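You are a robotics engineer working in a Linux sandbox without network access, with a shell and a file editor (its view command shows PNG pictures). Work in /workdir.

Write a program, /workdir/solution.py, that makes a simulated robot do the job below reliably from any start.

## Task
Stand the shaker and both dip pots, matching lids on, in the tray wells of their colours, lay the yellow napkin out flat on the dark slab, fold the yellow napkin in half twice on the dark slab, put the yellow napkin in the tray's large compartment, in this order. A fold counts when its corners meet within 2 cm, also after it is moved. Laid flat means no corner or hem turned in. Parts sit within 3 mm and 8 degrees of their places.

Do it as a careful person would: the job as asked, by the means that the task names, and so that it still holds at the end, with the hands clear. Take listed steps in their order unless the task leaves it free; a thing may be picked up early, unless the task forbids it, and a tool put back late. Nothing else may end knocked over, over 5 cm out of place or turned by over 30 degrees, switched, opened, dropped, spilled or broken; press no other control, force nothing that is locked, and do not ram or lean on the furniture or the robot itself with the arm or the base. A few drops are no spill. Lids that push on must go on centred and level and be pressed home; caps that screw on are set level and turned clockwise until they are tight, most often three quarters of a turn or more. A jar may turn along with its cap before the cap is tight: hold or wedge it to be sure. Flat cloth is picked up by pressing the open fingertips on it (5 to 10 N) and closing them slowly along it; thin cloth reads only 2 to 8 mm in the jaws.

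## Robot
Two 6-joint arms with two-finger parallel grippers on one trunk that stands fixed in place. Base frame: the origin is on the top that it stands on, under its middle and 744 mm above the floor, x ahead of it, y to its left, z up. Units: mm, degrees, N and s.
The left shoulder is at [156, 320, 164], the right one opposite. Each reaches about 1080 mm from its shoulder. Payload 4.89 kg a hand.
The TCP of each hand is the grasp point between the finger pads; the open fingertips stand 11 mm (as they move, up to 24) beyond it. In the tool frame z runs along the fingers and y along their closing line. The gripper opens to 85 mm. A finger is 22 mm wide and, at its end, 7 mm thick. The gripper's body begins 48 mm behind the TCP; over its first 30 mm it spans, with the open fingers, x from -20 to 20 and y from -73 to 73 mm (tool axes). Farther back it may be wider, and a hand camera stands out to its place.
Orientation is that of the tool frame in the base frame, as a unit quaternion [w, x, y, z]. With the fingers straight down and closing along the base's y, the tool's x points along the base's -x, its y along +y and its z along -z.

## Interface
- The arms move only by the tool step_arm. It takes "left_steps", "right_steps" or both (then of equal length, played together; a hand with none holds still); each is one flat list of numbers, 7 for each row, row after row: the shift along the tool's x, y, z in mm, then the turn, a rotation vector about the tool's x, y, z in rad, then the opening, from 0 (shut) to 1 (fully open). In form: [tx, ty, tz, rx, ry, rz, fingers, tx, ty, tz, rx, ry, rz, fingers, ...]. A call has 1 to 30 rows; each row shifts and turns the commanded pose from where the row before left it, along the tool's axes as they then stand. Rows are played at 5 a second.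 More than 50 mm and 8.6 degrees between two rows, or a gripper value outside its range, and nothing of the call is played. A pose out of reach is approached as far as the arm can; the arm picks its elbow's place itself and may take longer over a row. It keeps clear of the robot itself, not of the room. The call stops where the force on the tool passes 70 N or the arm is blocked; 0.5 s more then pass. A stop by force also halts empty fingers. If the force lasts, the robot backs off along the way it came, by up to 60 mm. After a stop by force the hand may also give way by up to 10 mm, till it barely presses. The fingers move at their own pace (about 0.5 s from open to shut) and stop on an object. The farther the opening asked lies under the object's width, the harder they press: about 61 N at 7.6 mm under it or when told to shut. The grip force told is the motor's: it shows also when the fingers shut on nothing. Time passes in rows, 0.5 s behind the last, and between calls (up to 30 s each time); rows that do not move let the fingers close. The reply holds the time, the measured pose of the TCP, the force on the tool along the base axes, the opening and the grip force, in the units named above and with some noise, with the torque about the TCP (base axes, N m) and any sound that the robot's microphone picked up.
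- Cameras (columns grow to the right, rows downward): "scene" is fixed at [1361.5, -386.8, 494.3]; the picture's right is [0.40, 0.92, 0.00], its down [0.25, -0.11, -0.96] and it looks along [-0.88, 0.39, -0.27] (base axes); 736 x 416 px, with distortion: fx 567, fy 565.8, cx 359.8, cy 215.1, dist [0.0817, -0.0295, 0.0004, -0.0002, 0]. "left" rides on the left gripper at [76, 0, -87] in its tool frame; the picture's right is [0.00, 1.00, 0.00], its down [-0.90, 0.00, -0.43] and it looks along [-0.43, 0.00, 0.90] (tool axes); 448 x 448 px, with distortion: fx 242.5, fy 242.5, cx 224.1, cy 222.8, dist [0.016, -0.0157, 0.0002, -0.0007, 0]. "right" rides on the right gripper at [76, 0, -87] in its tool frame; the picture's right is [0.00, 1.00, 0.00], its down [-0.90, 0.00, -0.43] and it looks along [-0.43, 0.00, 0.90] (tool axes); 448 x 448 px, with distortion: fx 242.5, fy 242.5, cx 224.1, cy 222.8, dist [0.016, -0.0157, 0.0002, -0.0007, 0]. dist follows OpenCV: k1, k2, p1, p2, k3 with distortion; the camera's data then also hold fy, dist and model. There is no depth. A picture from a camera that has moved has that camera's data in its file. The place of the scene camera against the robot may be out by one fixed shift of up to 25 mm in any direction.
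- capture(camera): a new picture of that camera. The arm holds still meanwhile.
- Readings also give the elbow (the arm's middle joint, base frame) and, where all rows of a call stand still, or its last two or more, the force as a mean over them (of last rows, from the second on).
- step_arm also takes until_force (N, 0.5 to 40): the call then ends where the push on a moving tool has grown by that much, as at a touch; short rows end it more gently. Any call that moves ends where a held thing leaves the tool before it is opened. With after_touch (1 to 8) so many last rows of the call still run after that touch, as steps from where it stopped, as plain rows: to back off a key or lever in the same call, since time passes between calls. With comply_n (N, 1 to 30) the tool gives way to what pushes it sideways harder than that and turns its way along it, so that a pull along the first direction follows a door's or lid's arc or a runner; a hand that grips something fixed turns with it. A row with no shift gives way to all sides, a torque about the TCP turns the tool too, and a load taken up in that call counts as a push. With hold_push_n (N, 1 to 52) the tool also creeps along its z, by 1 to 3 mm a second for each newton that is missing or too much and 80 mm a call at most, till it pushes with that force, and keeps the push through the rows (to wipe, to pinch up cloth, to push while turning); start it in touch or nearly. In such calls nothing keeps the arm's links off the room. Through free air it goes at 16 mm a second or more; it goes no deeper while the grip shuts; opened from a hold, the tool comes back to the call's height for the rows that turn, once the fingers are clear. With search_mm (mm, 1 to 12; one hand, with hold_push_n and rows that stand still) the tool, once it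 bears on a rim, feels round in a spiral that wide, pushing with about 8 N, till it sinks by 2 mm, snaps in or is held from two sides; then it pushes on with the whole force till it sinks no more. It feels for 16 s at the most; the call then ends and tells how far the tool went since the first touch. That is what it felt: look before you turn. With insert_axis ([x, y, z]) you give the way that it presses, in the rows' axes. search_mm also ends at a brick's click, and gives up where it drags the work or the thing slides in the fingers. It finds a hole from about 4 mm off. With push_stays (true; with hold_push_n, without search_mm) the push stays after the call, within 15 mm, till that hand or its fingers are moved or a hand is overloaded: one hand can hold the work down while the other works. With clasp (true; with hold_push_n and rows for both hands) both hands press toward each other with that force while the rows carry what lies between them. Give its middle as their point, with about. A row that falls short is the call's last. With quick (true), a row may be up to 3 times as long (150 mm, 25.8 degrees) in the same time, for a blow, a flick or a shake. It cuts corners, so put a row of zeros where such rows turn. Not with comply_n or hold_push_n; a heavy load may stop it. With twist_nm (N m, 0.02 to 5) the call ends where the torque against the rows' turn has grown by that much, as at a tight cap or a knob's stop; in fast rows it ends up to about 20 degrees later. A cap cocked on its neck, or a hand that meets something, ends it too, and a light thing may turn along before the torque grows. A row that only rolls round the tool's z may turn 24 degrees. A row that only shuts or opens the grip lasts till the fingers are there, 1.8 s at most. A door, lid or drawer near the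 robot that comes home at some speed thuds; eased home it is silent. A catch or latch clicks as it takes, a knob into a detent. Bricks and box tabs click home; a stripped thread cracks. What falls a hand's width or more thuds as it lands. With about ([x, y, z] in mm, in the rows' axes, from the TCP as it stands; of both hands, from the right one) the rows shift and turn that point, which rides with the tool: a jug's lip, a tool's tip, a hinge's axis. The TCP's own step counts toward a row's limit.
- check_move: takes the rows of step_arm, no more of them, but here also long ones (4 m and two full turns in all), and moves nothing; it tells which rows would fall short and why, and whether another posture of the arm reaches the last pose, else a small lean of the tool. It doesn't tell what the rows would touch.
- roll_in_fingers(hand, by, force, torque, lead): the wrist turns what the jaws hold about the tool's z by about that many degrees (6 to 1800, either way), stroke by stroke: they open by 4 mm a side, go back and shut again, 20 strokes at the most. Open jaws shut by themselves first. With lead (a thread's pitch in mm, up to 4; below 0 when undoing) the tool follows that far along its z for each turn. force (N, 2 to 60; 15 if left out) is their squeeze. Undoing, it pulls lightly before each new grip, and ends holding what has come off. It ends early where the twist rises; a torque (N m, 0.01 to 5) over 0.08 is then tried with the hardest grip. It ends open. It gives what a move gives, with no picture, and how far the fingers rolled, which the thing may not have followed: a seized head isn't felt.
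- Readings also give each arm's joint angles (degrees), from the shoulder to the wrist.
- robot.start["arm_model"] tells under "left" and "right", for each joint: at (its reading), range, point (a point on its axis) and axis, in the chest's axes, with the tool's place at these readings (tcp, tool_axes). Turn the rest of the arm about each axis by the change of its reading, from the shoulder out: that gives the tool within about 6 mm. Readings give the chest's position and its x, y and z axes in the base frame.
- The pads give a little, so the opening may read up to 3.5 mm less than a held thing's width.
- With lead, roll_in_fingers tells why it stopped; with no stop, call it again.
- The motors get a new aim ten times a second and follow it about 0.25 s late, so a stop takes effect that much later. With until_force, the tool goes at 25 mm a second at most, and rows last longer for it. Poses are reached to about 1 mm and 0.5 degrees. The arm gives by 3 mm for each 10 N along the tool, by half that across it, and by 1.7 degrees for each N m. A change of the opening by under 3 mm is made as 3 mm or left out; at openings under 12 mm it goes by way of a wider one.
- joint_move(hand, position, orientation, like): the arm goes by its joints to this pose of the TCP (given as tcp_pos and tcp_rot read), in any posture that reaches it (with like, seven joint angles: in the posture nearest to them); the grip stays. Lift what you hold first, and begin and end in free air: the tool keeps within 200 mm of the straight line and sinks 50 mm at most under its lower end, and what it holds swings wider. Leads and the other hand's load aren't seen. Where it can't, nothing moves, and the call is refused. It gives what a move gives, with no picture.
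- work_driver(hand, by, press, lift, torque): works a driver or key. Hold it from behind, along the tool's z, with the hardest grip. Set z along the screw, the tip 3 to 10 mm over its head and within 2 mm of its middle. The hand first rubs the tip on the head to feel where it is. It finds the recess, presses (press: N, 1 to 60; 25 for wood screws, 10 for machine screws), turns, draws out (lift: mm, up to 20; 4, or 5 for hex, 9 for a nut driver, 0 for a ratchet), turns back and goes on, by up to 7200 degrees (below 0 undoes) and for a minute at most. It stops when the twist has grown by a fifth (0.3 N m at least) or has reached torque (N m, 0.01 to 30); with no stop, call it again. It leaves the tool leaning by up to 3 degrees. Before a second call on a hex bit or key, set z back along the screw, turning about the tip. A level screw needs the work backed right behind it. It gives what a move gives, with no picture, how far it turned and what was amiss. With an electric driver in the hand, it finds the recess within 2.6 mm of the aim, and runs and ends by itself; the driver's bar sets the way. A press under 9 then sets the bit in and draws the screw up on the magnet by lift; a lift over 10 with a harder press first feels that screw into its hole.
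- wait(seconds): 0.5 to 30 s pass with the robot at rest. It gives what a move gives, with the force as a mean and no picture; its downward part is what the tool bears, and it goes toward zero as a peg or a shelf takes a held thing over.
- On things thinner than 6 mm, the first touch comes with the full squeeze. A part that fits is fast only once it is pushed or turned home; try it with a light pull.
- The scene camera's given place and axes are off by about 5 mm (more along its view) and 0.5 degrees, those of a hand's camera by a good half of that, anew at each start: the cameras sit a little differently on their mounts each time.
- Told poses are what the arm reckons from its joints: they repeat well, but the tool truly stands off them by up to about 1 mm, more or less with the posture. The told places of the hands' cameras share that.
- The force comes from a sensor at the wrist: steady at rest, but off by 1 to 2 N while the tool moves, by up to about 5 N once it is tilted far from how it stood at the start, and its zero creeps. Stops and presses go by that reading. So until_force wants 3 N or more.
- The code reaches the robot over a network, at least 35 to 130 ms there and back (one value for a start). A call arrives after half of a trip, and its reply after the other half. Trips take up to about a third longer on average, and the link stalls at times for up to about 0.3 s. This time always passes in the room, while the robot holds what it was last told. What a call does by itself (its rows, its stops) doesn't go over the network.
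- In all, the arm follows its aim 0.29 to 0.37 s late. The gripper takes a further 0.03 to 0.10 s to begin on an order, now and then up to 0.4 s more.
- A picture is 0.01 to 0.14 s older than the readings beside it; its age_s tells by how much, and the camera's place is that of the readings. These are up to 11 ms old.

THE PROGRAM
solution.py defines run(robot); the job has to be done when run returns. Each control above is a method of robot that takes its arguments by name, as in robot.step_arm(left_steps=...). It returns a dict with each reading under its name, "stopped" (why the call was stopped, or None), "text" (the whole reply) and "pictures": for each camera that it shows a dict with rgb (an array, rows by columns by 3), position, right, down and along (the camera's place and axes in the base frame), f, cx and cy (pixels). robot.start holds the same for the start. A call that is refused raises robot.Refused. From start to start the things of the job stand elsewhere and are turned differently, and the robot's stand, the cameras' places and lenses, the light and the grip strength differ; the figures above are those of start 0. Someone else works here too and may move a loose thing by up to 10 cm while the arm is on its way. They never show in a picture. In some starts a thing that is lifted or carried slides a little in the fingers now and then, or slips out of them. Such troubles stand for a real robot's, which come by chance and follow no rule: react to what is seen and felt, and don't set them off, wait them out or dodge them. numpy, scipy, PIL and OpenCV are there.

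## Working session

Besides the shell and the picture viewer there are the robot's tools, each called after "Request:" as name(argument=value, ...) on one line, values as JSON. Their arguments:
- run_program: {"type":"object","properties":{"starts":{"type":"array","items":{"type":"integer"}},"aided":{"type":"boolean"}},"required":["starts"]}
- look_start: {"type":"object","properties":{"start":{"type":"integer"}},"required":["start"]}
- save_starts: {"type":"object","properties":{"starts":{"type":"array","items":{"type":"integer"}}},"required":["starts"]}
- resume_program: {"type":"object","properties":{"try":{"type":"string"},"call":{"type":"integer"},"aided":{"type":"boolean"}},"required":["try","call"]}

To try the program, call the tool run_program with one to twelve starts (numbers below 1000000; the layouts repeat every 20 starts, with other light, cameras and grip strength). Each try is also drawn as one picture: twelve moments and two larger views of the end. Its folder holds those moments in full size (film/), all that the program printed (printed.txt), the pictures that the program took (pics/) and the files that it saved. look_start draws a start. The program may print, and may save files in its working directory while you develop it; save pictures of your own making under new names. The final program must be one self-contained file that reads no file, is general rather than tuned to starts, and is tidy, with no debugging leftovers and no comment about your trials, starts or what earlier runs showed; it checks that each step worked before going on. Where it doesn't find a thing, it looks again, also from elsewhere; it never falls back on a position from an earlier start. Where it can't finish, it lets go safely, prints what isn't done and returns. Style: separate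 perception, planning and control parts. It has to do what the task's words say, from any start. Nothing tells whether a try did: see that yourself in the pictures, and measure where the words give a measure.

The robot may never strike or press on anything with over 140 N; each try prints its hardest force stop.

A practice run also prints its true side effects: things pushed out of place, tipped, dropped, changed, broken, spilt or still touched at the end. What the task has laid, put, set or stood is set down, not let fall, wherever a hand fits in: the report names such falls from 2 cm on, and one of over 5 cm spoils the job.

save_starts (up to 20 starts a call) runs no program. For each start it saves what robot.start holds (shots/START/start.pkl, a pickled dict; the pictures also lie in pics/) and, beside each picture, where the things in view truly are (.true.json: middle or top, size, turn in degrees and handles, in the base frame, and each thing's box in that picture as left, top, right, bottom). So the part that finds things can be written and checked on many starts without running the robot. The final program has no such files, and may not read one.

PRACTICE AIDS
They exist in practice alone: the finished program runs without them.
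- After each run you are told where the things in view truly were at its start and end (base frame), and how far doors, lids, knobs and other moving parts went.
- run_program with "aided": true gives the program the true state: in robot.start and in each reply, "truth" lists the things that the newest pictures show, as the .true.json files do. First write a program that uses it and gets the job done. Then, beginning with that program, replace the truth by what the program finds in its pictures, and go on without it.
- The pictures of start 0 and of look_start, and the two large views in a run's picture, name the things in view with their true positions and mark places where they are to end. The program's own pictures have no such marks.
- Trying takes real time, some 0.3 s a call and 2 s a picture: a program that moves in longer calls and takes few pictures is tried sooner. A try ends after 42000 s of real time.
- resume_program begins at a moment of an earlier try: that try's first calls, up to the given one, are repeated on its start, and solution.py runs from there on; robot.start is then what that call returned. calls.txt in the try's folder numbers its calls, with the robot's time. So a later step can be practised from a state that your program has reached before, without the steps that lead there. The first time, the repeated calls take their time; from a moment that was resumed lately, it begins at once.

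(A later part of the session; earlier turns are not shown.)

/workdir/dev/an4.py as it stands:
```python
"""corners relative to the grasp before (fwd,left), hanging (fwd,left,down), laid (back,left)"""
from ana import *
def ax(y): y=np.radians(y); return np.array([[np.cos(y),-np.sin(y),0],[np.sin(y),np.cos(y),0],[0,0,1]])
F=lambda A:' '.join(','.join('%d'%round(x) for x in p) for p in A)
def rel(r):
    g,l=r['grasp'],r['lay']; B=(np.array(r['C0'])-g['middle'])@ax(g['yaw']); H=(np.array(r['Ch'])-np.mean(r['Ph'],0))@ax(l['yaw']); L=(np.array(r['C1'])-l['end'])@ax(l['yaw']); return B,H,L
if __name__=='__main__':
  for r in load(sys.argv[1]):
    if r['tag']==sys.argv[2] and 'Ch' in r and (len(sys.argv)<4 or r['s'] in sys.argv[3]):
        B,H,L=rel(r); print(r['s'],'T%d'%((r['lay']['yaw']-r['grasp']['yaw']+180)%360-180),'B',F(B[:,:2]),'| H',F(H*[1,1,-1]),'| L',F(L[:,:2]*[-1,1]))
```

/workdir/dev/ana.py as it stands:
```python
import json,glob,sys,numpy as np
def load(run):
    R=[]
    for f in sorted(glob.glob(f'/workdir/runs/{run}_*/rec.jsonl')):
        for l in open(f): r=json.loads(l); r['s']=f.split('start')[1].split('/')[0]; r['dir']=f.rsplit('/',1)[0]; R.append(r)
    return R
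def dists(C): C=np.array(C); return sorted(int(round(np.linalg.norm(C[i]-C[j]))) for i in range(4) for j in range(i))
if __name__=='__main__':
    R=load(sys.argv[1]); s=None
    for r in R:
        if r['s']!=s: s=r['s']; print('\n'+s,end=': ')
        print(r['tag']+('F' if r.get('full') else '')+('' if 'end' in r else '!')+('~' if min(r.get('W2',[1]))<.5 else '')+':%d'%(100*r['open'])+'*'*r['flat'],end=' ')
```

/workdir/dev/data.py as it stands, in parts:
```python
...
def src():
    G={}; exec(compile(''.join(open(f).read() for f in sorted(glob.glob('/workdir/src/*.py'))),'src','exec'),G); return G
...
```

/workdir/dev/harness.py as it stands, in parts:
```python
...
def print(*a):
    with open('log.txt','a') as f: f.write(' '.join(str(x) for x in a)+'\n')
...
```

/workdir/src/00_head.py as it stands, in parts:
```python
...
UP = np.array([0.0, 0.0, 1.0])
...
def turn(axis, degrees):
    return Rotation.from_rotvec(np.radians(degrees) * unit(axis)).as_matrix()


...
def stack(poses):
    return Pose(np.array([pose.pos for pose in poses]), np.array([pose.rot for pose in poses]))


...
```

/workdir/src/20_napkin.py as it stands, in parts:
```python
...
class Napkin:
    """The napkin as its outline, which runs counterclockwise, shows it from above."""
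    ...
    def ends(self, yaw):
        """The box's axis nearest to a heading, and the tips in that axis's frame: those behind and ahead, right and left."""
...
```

View /tmp/m.png

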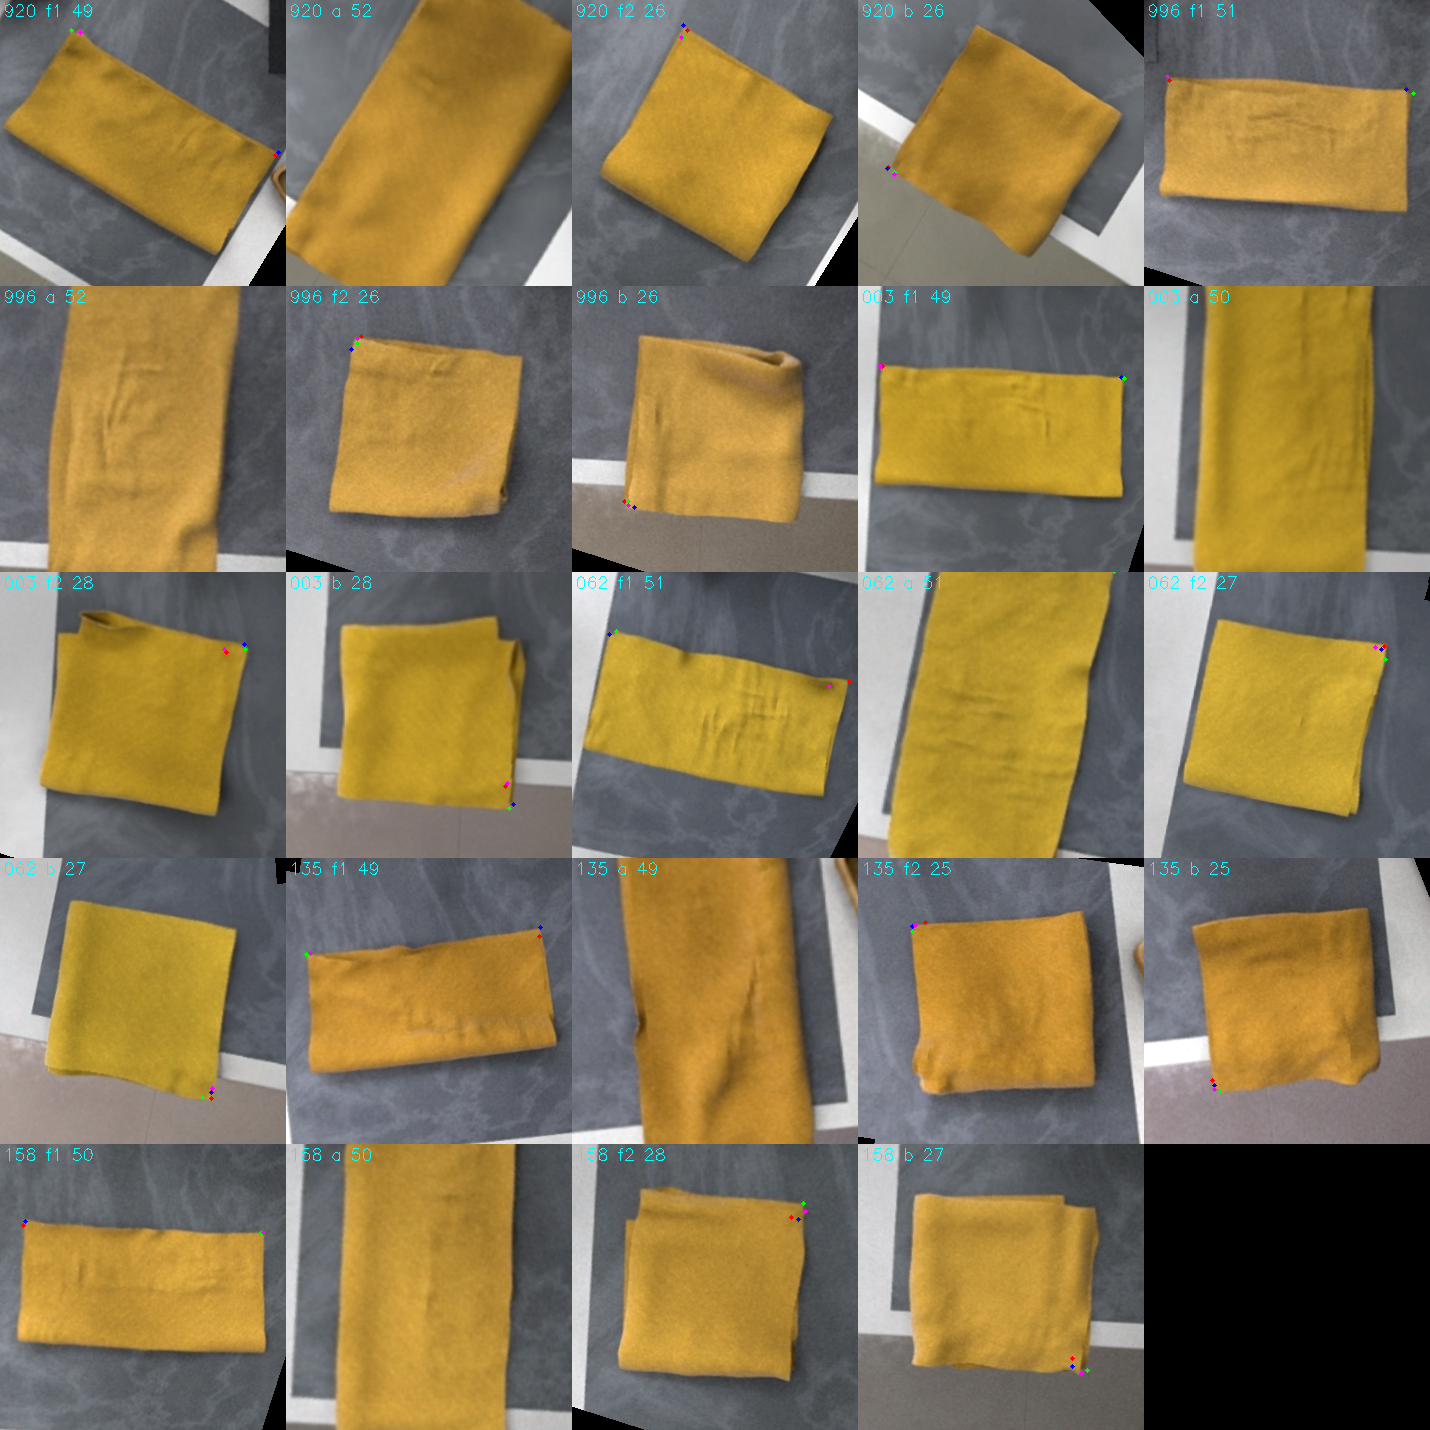

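```bash
cd /workdir/dev && cat > an16.py <<'E'
"""turnover: measured tips against truth, and what happened to each corner. frame: x inward from the grasp, y toward the open side (f2)"""
from an4 import *
from data import *
globals().update({k:v for k,v in src().items() if k[0]!='_'})
def nap(r): O=np.array(r['outline']); return Napkin(np.stack([O,(O+np.roll(O,-1,0))/2],1).reshape(-1,2))
def turnovers(runs,tag):
  for run in runs:
    R=load(run)
    for p,r in zip(R,R[1:]):
        if r['tag']==tag and r.get('kind')=='Turnover' and 'Cd' in r and dists(r['C1'])[1 if tag=='f1' else -1]<26:
            g=r['grasp']; y=r['lay']['yaw']; yaw=g['yaw']+((y-g['yaw']+180)%360-180)/2; A=ax(yaw); B,S,Dn,L=[((np.array(r[k])-g['middle'])@A) for k in('C0','Cr','Cd','C1')]; n=nap(p)
            axis,T=n.ends(yaw); T=(T.reshape(4,2)@turn(UP,axis)[:2,:2].T-g['middle'][:2])@A[:2,:2]; e=(np.array(r['lay']['end'])-g['middle'])@A; O=(n.outline-g['middle'][:2])@A[:2,:2]; tw=yaw-g['yaw']
            if tag=='f2' and B[:,1].mean()<0:
                for X in(B,S,Dn,L,T,O): X[:,1]*=-1
                e[1]*=-1; T=T[[1,0,3,2]]; tw=-tw
            o=np.argsort(B[:,0]); m,f=[x[np.argsort(B[x,1])] for x in (o[:2],o[2:])]; o=[*m,*f]
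            yield dict(s=r['s'],B=B[o],S=S[o],D=Dn[o],L=L[o],T=T,e=e,O=O,lean=r['leans'][1],tw=tw,half=g['half'],r=r)
if __name__=='__main__':
  for d in turnovers(sys.argv[2:],sys.argv[1]):
    B,L=d['B'],d['L']; print(d['s'],d['lean'],'tw%.1f'%d['tw'],'h%d'%d['half'],'T',F(d['T']),'| B',F(B),'| e',F([d['e'][:2]]),'| mv',F((L-B*[-1,1,1]-d['e'])[:2,:2]),'fx',F((L-B)[2:,:2]),'| err',F([(L[:2]-L[2:]).mean(0)[:2]]))
E
python3 an16.py f2 034 035 037
```

```text
1441 40 tw0.4 h64 T -25,-76 -19,79 296,-79 301,76 | B -17,77,1 -20,83,-10 300,73,10 298,77,0 | e 275,0 | mv 1,0 1,0 fx 4,1 1,0 | err -7,5
1488 40 tw0.4 h64 T -23,-77 -25,79 295,-79 297,76 | B -26,79,4 -22,81,-4 302,76,2 296,78,2 | e 271,0 | mv 4,-2 0,0 fx 2,0 4,0 | err -4,2
1505 25 tw-0.8 h66 T -22,-75 -25,80 297,-75 301,81 | B -18,72,2 -27,80,3 306,70,1 300,84,0 | e 280,0 | mv 0,-1 -2,-1 fx 1,-1 0,-1 | err -2,-1
1582 10 tw-0.8 h65 T -19,-78 -14,79 303,-80 297,77 | B -22,71,-10 -21,81,-13 293,71,2 299,78,1 | e 284,0 | mv 8,-3 7,-7 fx 6,1 5,1 | err 10,-5
1619 40 tw-0.5 h66 T -22,-77 -18,81 296,-80 308,76 | B -18,79,-6 -16,83,-3 307,73,0 305,79,-1 | e 284,0 | mv -9,2 -4,0 fx 2,2 1,2 | err -13,4
1629 40 tw-0.4 h65 T -25,-76 -18,79 295,-80 304,73 | B -16,79,0 -19,83,-9 304,73,1 303,73,10 | e 278,0 | mv 11,-4 9,-3 fx 10,-2 16,-2 | err -10,6
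1716 10 tw0.6 h64 T -22,-76 -20,79 296,-77 302,76 | B -17,73,8 -15,81,-2 297,71,2 307,74,2 | e 280,0 | mv 9,0 4,-1 fx 2,0 0,0 | err -1,4
1727 40 tw-0.5 h66 T -14,-81 -20,78 294,-80 301,78 | B -14,81,-14 -17,81,0 303,77,2 300,78,2 | e 280,0 | mv 1,0 -3,0 fx 0,1 0,1 | err -7,2
1763 40 tw-0.4 h65 T -24,-77 -18,80 302,-77 304,79 | B -16,75,1 -17,82,-4 303,78,10 302,79,0 | e 279,0 | mv 4,0 1,0 fx 4,1 4,0 | err -9,0
1824 40 tw-0.6 h65 T -20,-75 -19,78 303,-78 295,81 | B -25,76,-8 -26,79,-10 297,80,1 290,84,1 | e 280,0 | mv 2,0 -2,-1 fx 3,1 3,1 | err 10,-5
1846 40 tw-1.7 h65 T -23,-77 -19,75 297,-75 298,80 | B -21,77,-2 -23,79,-9 298,79,1 297,83,10 | e 275,0 | mv 5,-3 2,0 fx 5,0 5,2 | err -1,-5
1870 25 tw-0.2 h64 T -23,-79 -18,79 298,-74 301,76 | B -17,78,3 -19,80,-2 294,73,9 302,77,3 | e 277,0 | mv 5,0 -4,2 fx 5,1 2,0 | err -6,4
1893 25 tw0.0 h66 T -19,-78 -20,81 302,-80 303,81 | B -25,74,-7 -22,80,6 301,75,2 300,83,2 | e 283,0 | mv 0,-1 3,-5 fx 1,1 1,1 | err 7,-6
1917 40 tw0.7 h64 T -26,-73 -23,78 298,-77 290,79 | B -28,69,-2 -25,82,-6 293,79,0 286,81,1 | e 270,0 | mv 4,1 -2,-4 fx 3,1 5,1 | err 4,-7
1920 -10 tw-0.7 h66 T -26,-80 -19,80 297,-77 298,80 | B -23,77,-7 -13,80,11 298,78,0 300,82,-1 | e 274,0 | mv -8,0 1,0 fx -1,1 -1,2 | err -9,-3
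1948 40 tw-0.1 h63 T -24,-77 -26,78 296,-82 299,75 | B -26,76,5 -23,77,-8 302,71,1 295,76,1 | e 272,-3 | mv 7,-1 3,0 fx 2,0 2,0 | err 0,0
1974 10 tw-0.2 h63 T -28,-77 -21,77 296,-78 295,77 | B -22,75,0 -20,80,-6 296,76,1 295,77,11 | e 270,0 | mv 5,1 4,1 fx 4,0 4,2 | err -3,1
1996 10 tw-1.4 h65 T -22,-79 -19,79 299,-79 297,80 | B -24,76,-6 -25,79,-7 302,74,1 293,80,9 | e 275,0 | mv 7,-3 4,-2 fx -3,2 -1,1 | err 9,-4
2003 40 tw-0.7 h62 T -21,-76 -22,76 296,-82 298,75 | B -24,77,-7 -22,78,6 301,73,1 298,76,1 | e 273,-1 | mv 1,6 8,4 fx -4,-11 -4,-11 | err 5,18
2039 25 tw0.3 h65 T -25,-79 -23,79 295,-71 291,78 | B -22,76,-2 -20,81,-6 294,78,0 292,79,1 | e 267,-1 | mv 7,0 -1,0 fx -1,2 3,1 | err -2,-3
2047 40 tw-0.5 h65 T -17,-79 -19,79 294,-79 299,77 | B -15,82,-1 -15,82,-15 299,73,2 300,80,0 | e 274,-2 | mv 5,-2 9,-1 fx 2,0 1,0 | err -5,2
2062 10 tw-0.2 h64 T -19,-78 -19,78 300,-82 299,75 | B -5,68,1 -25,81,-9 300,71,1 292,77,4 | e 277,-3 | mv 21,1 3,-3 fx 1,1 1,1 | err 6,-4
2085 10 tw0.8 h62 T -29,-77 -18,77 292,-81 297,77 | B -21,71,-6 -20,82,-12 298,75,9 298,78,0 | e 269,0 | mv 7,-3 6,-4 fx 4,0 3,-2 | err -6,-2
2112 40 tw-0.3 h62 T -26,-76 -19,76 295,-79 299,78 | B -20,77,-4 -19,80,-10 300,74,0 300,77,9 | e 273,2 | mv 5,-2 4,0 fx 1,1 0,3 | err -3,2
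2135 40 tw-0.9 h63 T -27,-78 -21,77 290,-77 290,76 | B -23,78,-5 -19,79,2 289,68,7 292,78,1 | e 264,-1 | mv 9,2 18,-2 fx 13,-1 8,0 | err -3,5
2158 25 tw-0.8 h63 T -24,-77 -21,78 297,-81 301,79 | B -20,79,-1 -21,80,-9 301,73,0 299,78,8 | e 275,2 | mv 9,-5 2,-3 fx -9,-9 -9,-7 | err 11,9
```

```bash
cd /workdir && wc -l src/* dev/w.py dev/e44.py && ls && ls runs 2>/dev/null | tail -5
```

```text
   149 src/00_head.py
   178 src/10_view.py
   272 src/15_things.py
   125 src/20_napkin.py
    92 src/30_kin.py
   144 src/40_plan.py
   417 src/45_drape.py
   192 src/50_control.py
   129 src/52_draping.py
   106 src/55_eyes.py
   147 src/60_rigid.py
   122 src/70_folding.py
    49 dev/w.py
    22 dev/e44.py
  2144 total
__pycache__
dev
pics
runs
shots
solution.py
src
start0
037_start2062
037_start2085
037_start2112
037_start2135
037_start2158
```

```bash
cd /workdir && cat src/70_folding.py && cat dev/w.py dev/e44.py
```

```text
# ======================================================================================
# The job: the napkin
# ======================================================================================

class Folding:
    """Lays the napkin out flat, folds it twice and puts it into the tray."""

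    CRUMPLED, FLAT, HALVED, QUARTERED, STOWED = range(5)
    STEPS = ("laid out flat", "folded once", "folded twice", "in the tray")
    MOVES, WAYS = 30, 5

    def __init__(self, eyes):
        self.eyes, self.arms, self.site = eyes, eyes.arms, eyes.site
        self.draping = Draping(eyes.arms)
        self.stage, self.missed = self.CRUMPLED, False
        self.side, self.widest = 1.54 * self.site.slab.half, 0.0
        self.place, self.reach = self.site.slab.centre, 225
        self.creases, self.tip, self.flattenings = [], 0.0, 0

    def run(self):
        """Returns the steps that are not done."""
        for moves_left in range(self.MOVES, -1, -1):
            try:
                napkin = self.inspect()
                if self.stage == self.STOWED or not moves_left:
                    break
                self.advance(napkin)
            except Trouble as trouble:
                print("napkin: %s" % trouble)
                self.arms.let_go()
                self.arms.planner.unreached.clear()
        return self.STEPS[self.stage:]

    def inspect(self):
        """Sees how far the napkin has got. A step back is believed only after a second look."""
        for wider in (1.0, 1.2):
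            napkin = self.eyes.see_napkin(self.place, wider * self.reach)
            if self.judge(napkin) >= self.stage:
                break
        if self.judge(napkin) > self.stage == self.CRUMPLED:
            self.side = 1.016 * np.sqrt(napkin.area)
        self.stage = self.judge(napkin)
        self.creases = [*self.creases, self.site.slab.yaw][:np.clip(self.stage - self.FLAT, 0, 2)]
        return napkin

    def judge(self, napkin):
        _, _, *sides = napkin.box(0)
        short, long = np.sort(sides) / self.side
        neat = napkin.area > 0.885 * np.prod(sides) and short > 0.46
        if short > 0.9 and (neat if self.stage >= self.FLAT else napkin.is_flat(max(self.flattenings / 3, 1)) and self.site.slab.beyond(napkin.outline).max() < 12):
            return self.FLAT
        if self.stage >= self.FLAT and neat and short < 0.55 and long > 0.92:
            return self.HALVED
        if self.stage >= self.HALVED and neat and long < 0.56:
            return self.STOWED if self.site.tray.compartment.beyond(napkin.outline).max() < 4 else self.QUARTERED
        return self.CRUMPLED

    def sheets(self, napkin):
        """The napkin's rectangle, for each side by which it can be scooped up next."""
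        if self.stage == self.FLAT:
            return [Sheet.of(napkin, self.site.slab.yaw, self.side)]
        if self.stage == self.HALVED:
            return [Sheet.of(napkin, self.creases[0] - 90 * crease, self.side, 1, crease) for crease in (1, -1)]
        return [Sheet.of(napkin, self.creases[0] + 180, self.side, 2, np.sign(wrap(self.creases[0] - self.creases[1])))]

    def moves(self, napkin):
        """The moves that would bring the napkin on, the best first; None for each that can't be made."""
        planner, slab, compartment = ClothPlanner(self.eyes.planner), self.site.slab, self.site.tray.compartment
        outside = planner.part_at_brink(napkin, self.side)
        if self.stage == self.CRUMPLED:
            step, sheets = planner.flattening, [Sheet(*hem) for hem in napkin.hems(slab.yaw, self.side)]
            ready = [outside] if outside.width > 0.75 * self.side else []
        else:
            step, sheets = planner.stowing if self.stage == self.QUARTERED else planner.folding, self.sheets(napkin)
            ready = filter(planner.sticks_out, sheets)
        if not self.missed:
            yield from map(step, ready)
        if outside.width > 0.4 * self.side:
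            yield planner.drawing(napkin, napkin.centre - 55 * heading(slab.yaw))
        if self.stage == self.QUARTERED and compartment.beyond(napkin.centre) < 0:
            yield planner.drawing(napkin, compartment.centre)
        else:
            yield planner.sliding(sheets, step)
        if self.stage == self.CRUMPLED and napkin.area > min(1.04 * self.widest, 0.7 * self.side ** 2):
            yield planner.spreading(napkin, self.side)
            if span(napkin.centre, slab.centre) > 45:
                yield planner.drawing(napkin, slab.centre)
        yield planner.trailing(napkin, self.side, self.tip)

    def advance(self, napkin):
        """Makes the next move, by the first way that the arms can go."""
        for _ in range(self.WAYS):
            move = first(self.moves(napkin))
            if move is None:
                break
            try:
                self.missed = not self.draping.run(move, self.note)
            except NoWay:
                continue
            if isinstance(move, Trail):
                self.widest, self.tip = 0.0, self.tip + 90 * self.missed
            elif isinstance(move, Spread):
                self.widest = max(self.widest, napkin.area)
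            return
        raise Trouble("the arms don't reach it")

    def note(self, move):
        """Keeps track of where the napkin lies after a move, which ways its creases face, and where its loosest tip is."""
        self.place = move.lay.centre
        if isinstance(move, Slide):
            self.creases = [crease + wrap(move.lay.yaw - move.grasp.yaw) for crease in self.creases]
        elif isinstance(move, Turnover):
            self.creases = [*self.creases, self.site.slab.yaw]
        elif isinstance(move, Stow):
            self.creases = [move.lay.yaw + np.sign(move.grasp.lean) * (crease - self.site.slab.yaw) for crease in self.creases]
        else:
            self.creases = []
            self.flattenings += isinstance(move, Flatten)
        self.tip = bearing(-heading(self.creases).sum(-1)) if self.creases else move.lay.yaw + 180
        self.reach = (225, 200, 140)[len(self.creases)]
import json
MOCK='MOCK' in os.environ
def record(**k):
    with open('rec.jsonl','a') as f: f.write(json.dumps(k,default=lambda a:np.round(a,1).tolist())+'\n')
def corners(robot):
    if MOCK: return np.array(robot.truth['dark slab']['top'])+[[160,-160,0],[160,160,0],[-160,160,0],[-160,-160,0.]]
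    return np.array(robot.truth['yellow napkin']['own_corners'],float)
class Stop(Exception): pass
class LabDraping(Draping):
    def run(s,d,done):
        s.move=d; s.rec.update(kind=type(d).__name__,grasp=d.grasp._asdict(),lay=d.lay._asdict(),leans=d.leans,holds=d.holds,pinches=[],W=[]); r=Draping.run(s,d,done); s.rec['held']=r; return r
    def state(s): a=s.arms; return [(h[0],a.opening[h],a.width(h),a.squeeze(h)) for h in s.move.holds]
    def snap(s,name):
        a=s.arms
        for c in list(s.move.holds)[:1+(name=='r')]: a.picture(c); print('tag',a.robot.npic,'w%s%s'%(name,TAG(s.rec)))
        s.rec['C'+name]=corners(a.robot); s.rec['P'+name]=[a.pose(h).pos+23.7*a.pose(h).rot[:,2] for h in s.move.holds]; s.rec['F'+name]=[a.force(h) for h in s.move.holds]
    def pinch(s,g,hands,press): Draping.pinch(s,g,hands,press); s.rec['pinches'].append(s.state())
    def scoop(s,m): r=Draping.scoop(s,m); s.rec['pinches'].append(s.state()); s.snap('r'); return r
    def follow(s,st,step,**k): Draping.follow(s,st,step,**k); s.rec['W'].append(s.state())
    def carry(s,m):
        r=Draping.carry(s,m)
        if r and m.grasp.lean: s.snap('d')
        return r
    def slide(s,m): r=Draping.slide(s,m); s.snap('d'); return r
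def TAG(rec): return 'sh' if rec.get('kind')=='Flatten' else 'st' if rec.get('kind')=='Trail' else 's' if rec.get('kind')=='Spread' else ('sl','sm','a','b')[rec['stage']] if rec.get('kind')=='Slide' else ('s','f1','f2','in')[rec['stage']]
class LabFolding(Folding):
    LOOKS=11
    def __init__(s,eyes,D=LabDraping):
        Folding.__init__(s,eyes); s.r=eyes.arms.robot; s.draping=D(eyes.arms); s.draping.rec={'stage':0}; s.var={}; s.n=0
    def inspect(s):
        rec=s.draping.rec; tag=TAG(rec); was=s.stage
        if MOCK and s.n: s.eyes.see_napkin=lambda *a:s.fake(tag)
        nap=Folding.inspect(s); s.n+=1; note(s.r,tag,nap); t=s.r.truth['yellow napkin']
        record(**dict(rec,tag=tag,C1=corners(s.r),Q=nap.corners(),box=nap.box(s.site.slab.yaw),area=nap.area,open=t['lies_open'],top=t['top_z']-s.site.level,pic=s.r.npic,t=s.r.last['time'],var=s.var,side=s.side,slab=s.site.slab,brink=s.site.brink,comp=s.site.tray.compartment,creases=s.creases,outline=nap.outline[::2]),judged=s.stage)
        s.after(was,s.stage,nap); s.draping.rec={'stage':s.stage,'C0':corners(s.r)}; return nap
    def fake(s,tag):
        l,w={'s':(160,140),'sh':(160,160),'sl':(160,140),'sm':(160,160),'f1':(80,160),'a':(160,80),'st':(100,120)}.get(tag,(80,80)); P=np.array([[l,-w],[l,w],[-l,w],[-l,-w],[l,-w]])@turn(UP,s.site.slab.yaw)[:2,:2].T+s.place[:2]
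        return Napkin(np.vstack([np.linspace(a,b,int(span(a,b)),endpoint=False) for a,b in zip(P,P[1:])]))
    def after(s,was,st,nap):
        if s.n>s.LOOKS: raise Stop
        if st==s.var.get('reset') and not hasattr(s,'did'): s.did=1; s.stage=0
def prepare(robot,rigid=False):
    if MOCK:
        T=robot.truth; sl=T['dark slab']; S=np.array(sl['top'],float); site=Site(); site.level=S[2]; site.slab=Square(S,sl['yaw']+90,210); n=site.slab.axes()[:,1]; site.wall=(n,n@S+636); site.brink=233.
        tr=T['bamboo tasting tray']; sc=tr['size'][1]/322; A=turn(UP,tr['yaw']); site.tray=tray_from_wells(*[at_height(tr['centre'],S[2])+A@[k*74.5,114.4,0]*sc for k in(-1,1)],-90); return Eyes(Arms(robot,Planner(site)))
    eyes=start_eyes(robot)
    if rigid: print('left',Setting(eyes).run()); report_rigid(robot)
    else: eyes.THINGS=(); eyes.take_stock()
    return eyes
real_stowing=ClothPlanner.stowing
class D44(LabDraping):
    def secure(s,hands):
        Draping.secure(s,hands)
        if isinstance(s.move,(Stow,Flatten)): s.snap('h')
class F44(LabFolding):
    LOOKS=24; stows=0
    def note(s,m): LabFolding.note(s,m); s.stows+=isinstance(m,Stow)
    def after(s,was,st,nap):
        if s.n>s.LOOKS or was>=3 and st<3 or s.n>12 and st<2: raise Stop
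        ClothPlanner.CORNER_INSET=s.var['ci']=(54,54,46,62,54)[min(s.stows,4)]
def main(robot):
    k=startno()//20%12; eyes=prepare(robot,True); F=F44(eyes,D44); v=F.var=dict(peel=(.85,1.05)[k%2],ci=0); Stow.PEEL=v['peel']
    print('CAL',np.round([*eyes.site.slab.centre,*eyes.site.slab[1:],eyes.site.brink],1),robot.truth['dark slab']['top'],robot.truth['dark slab']['yaw']+90)
    def stowing(self,sheet):
        if F.stows>=4: return real_stowing(self,sheet)
        sl=self.site.slab; hang=sheet.length-sheet.overhang; aside=sheet.crease*(self.CORNER_INSET-sheet.width/2); middle=self._on_brink(sheet.place(0,aside),sheet.yaw); face=(1,-1)[(F.stows+k//2)%2]
        cs=[sl.centre+sl.axes()@[50,y,0] for y in (80,-80)]
        return self._choose_among(Stow,[(g,Lay(c+sl.axes()@[hang-sheet.length/2,face*aside,0],sl.yaw,c,-.03*span(c,middle))) for g in self._scoops(middle,face,0,hang) for c in cs])
    ClothPlanner.stowing=stowing
    try: print('left',F.run())
    except Stop: pass
```

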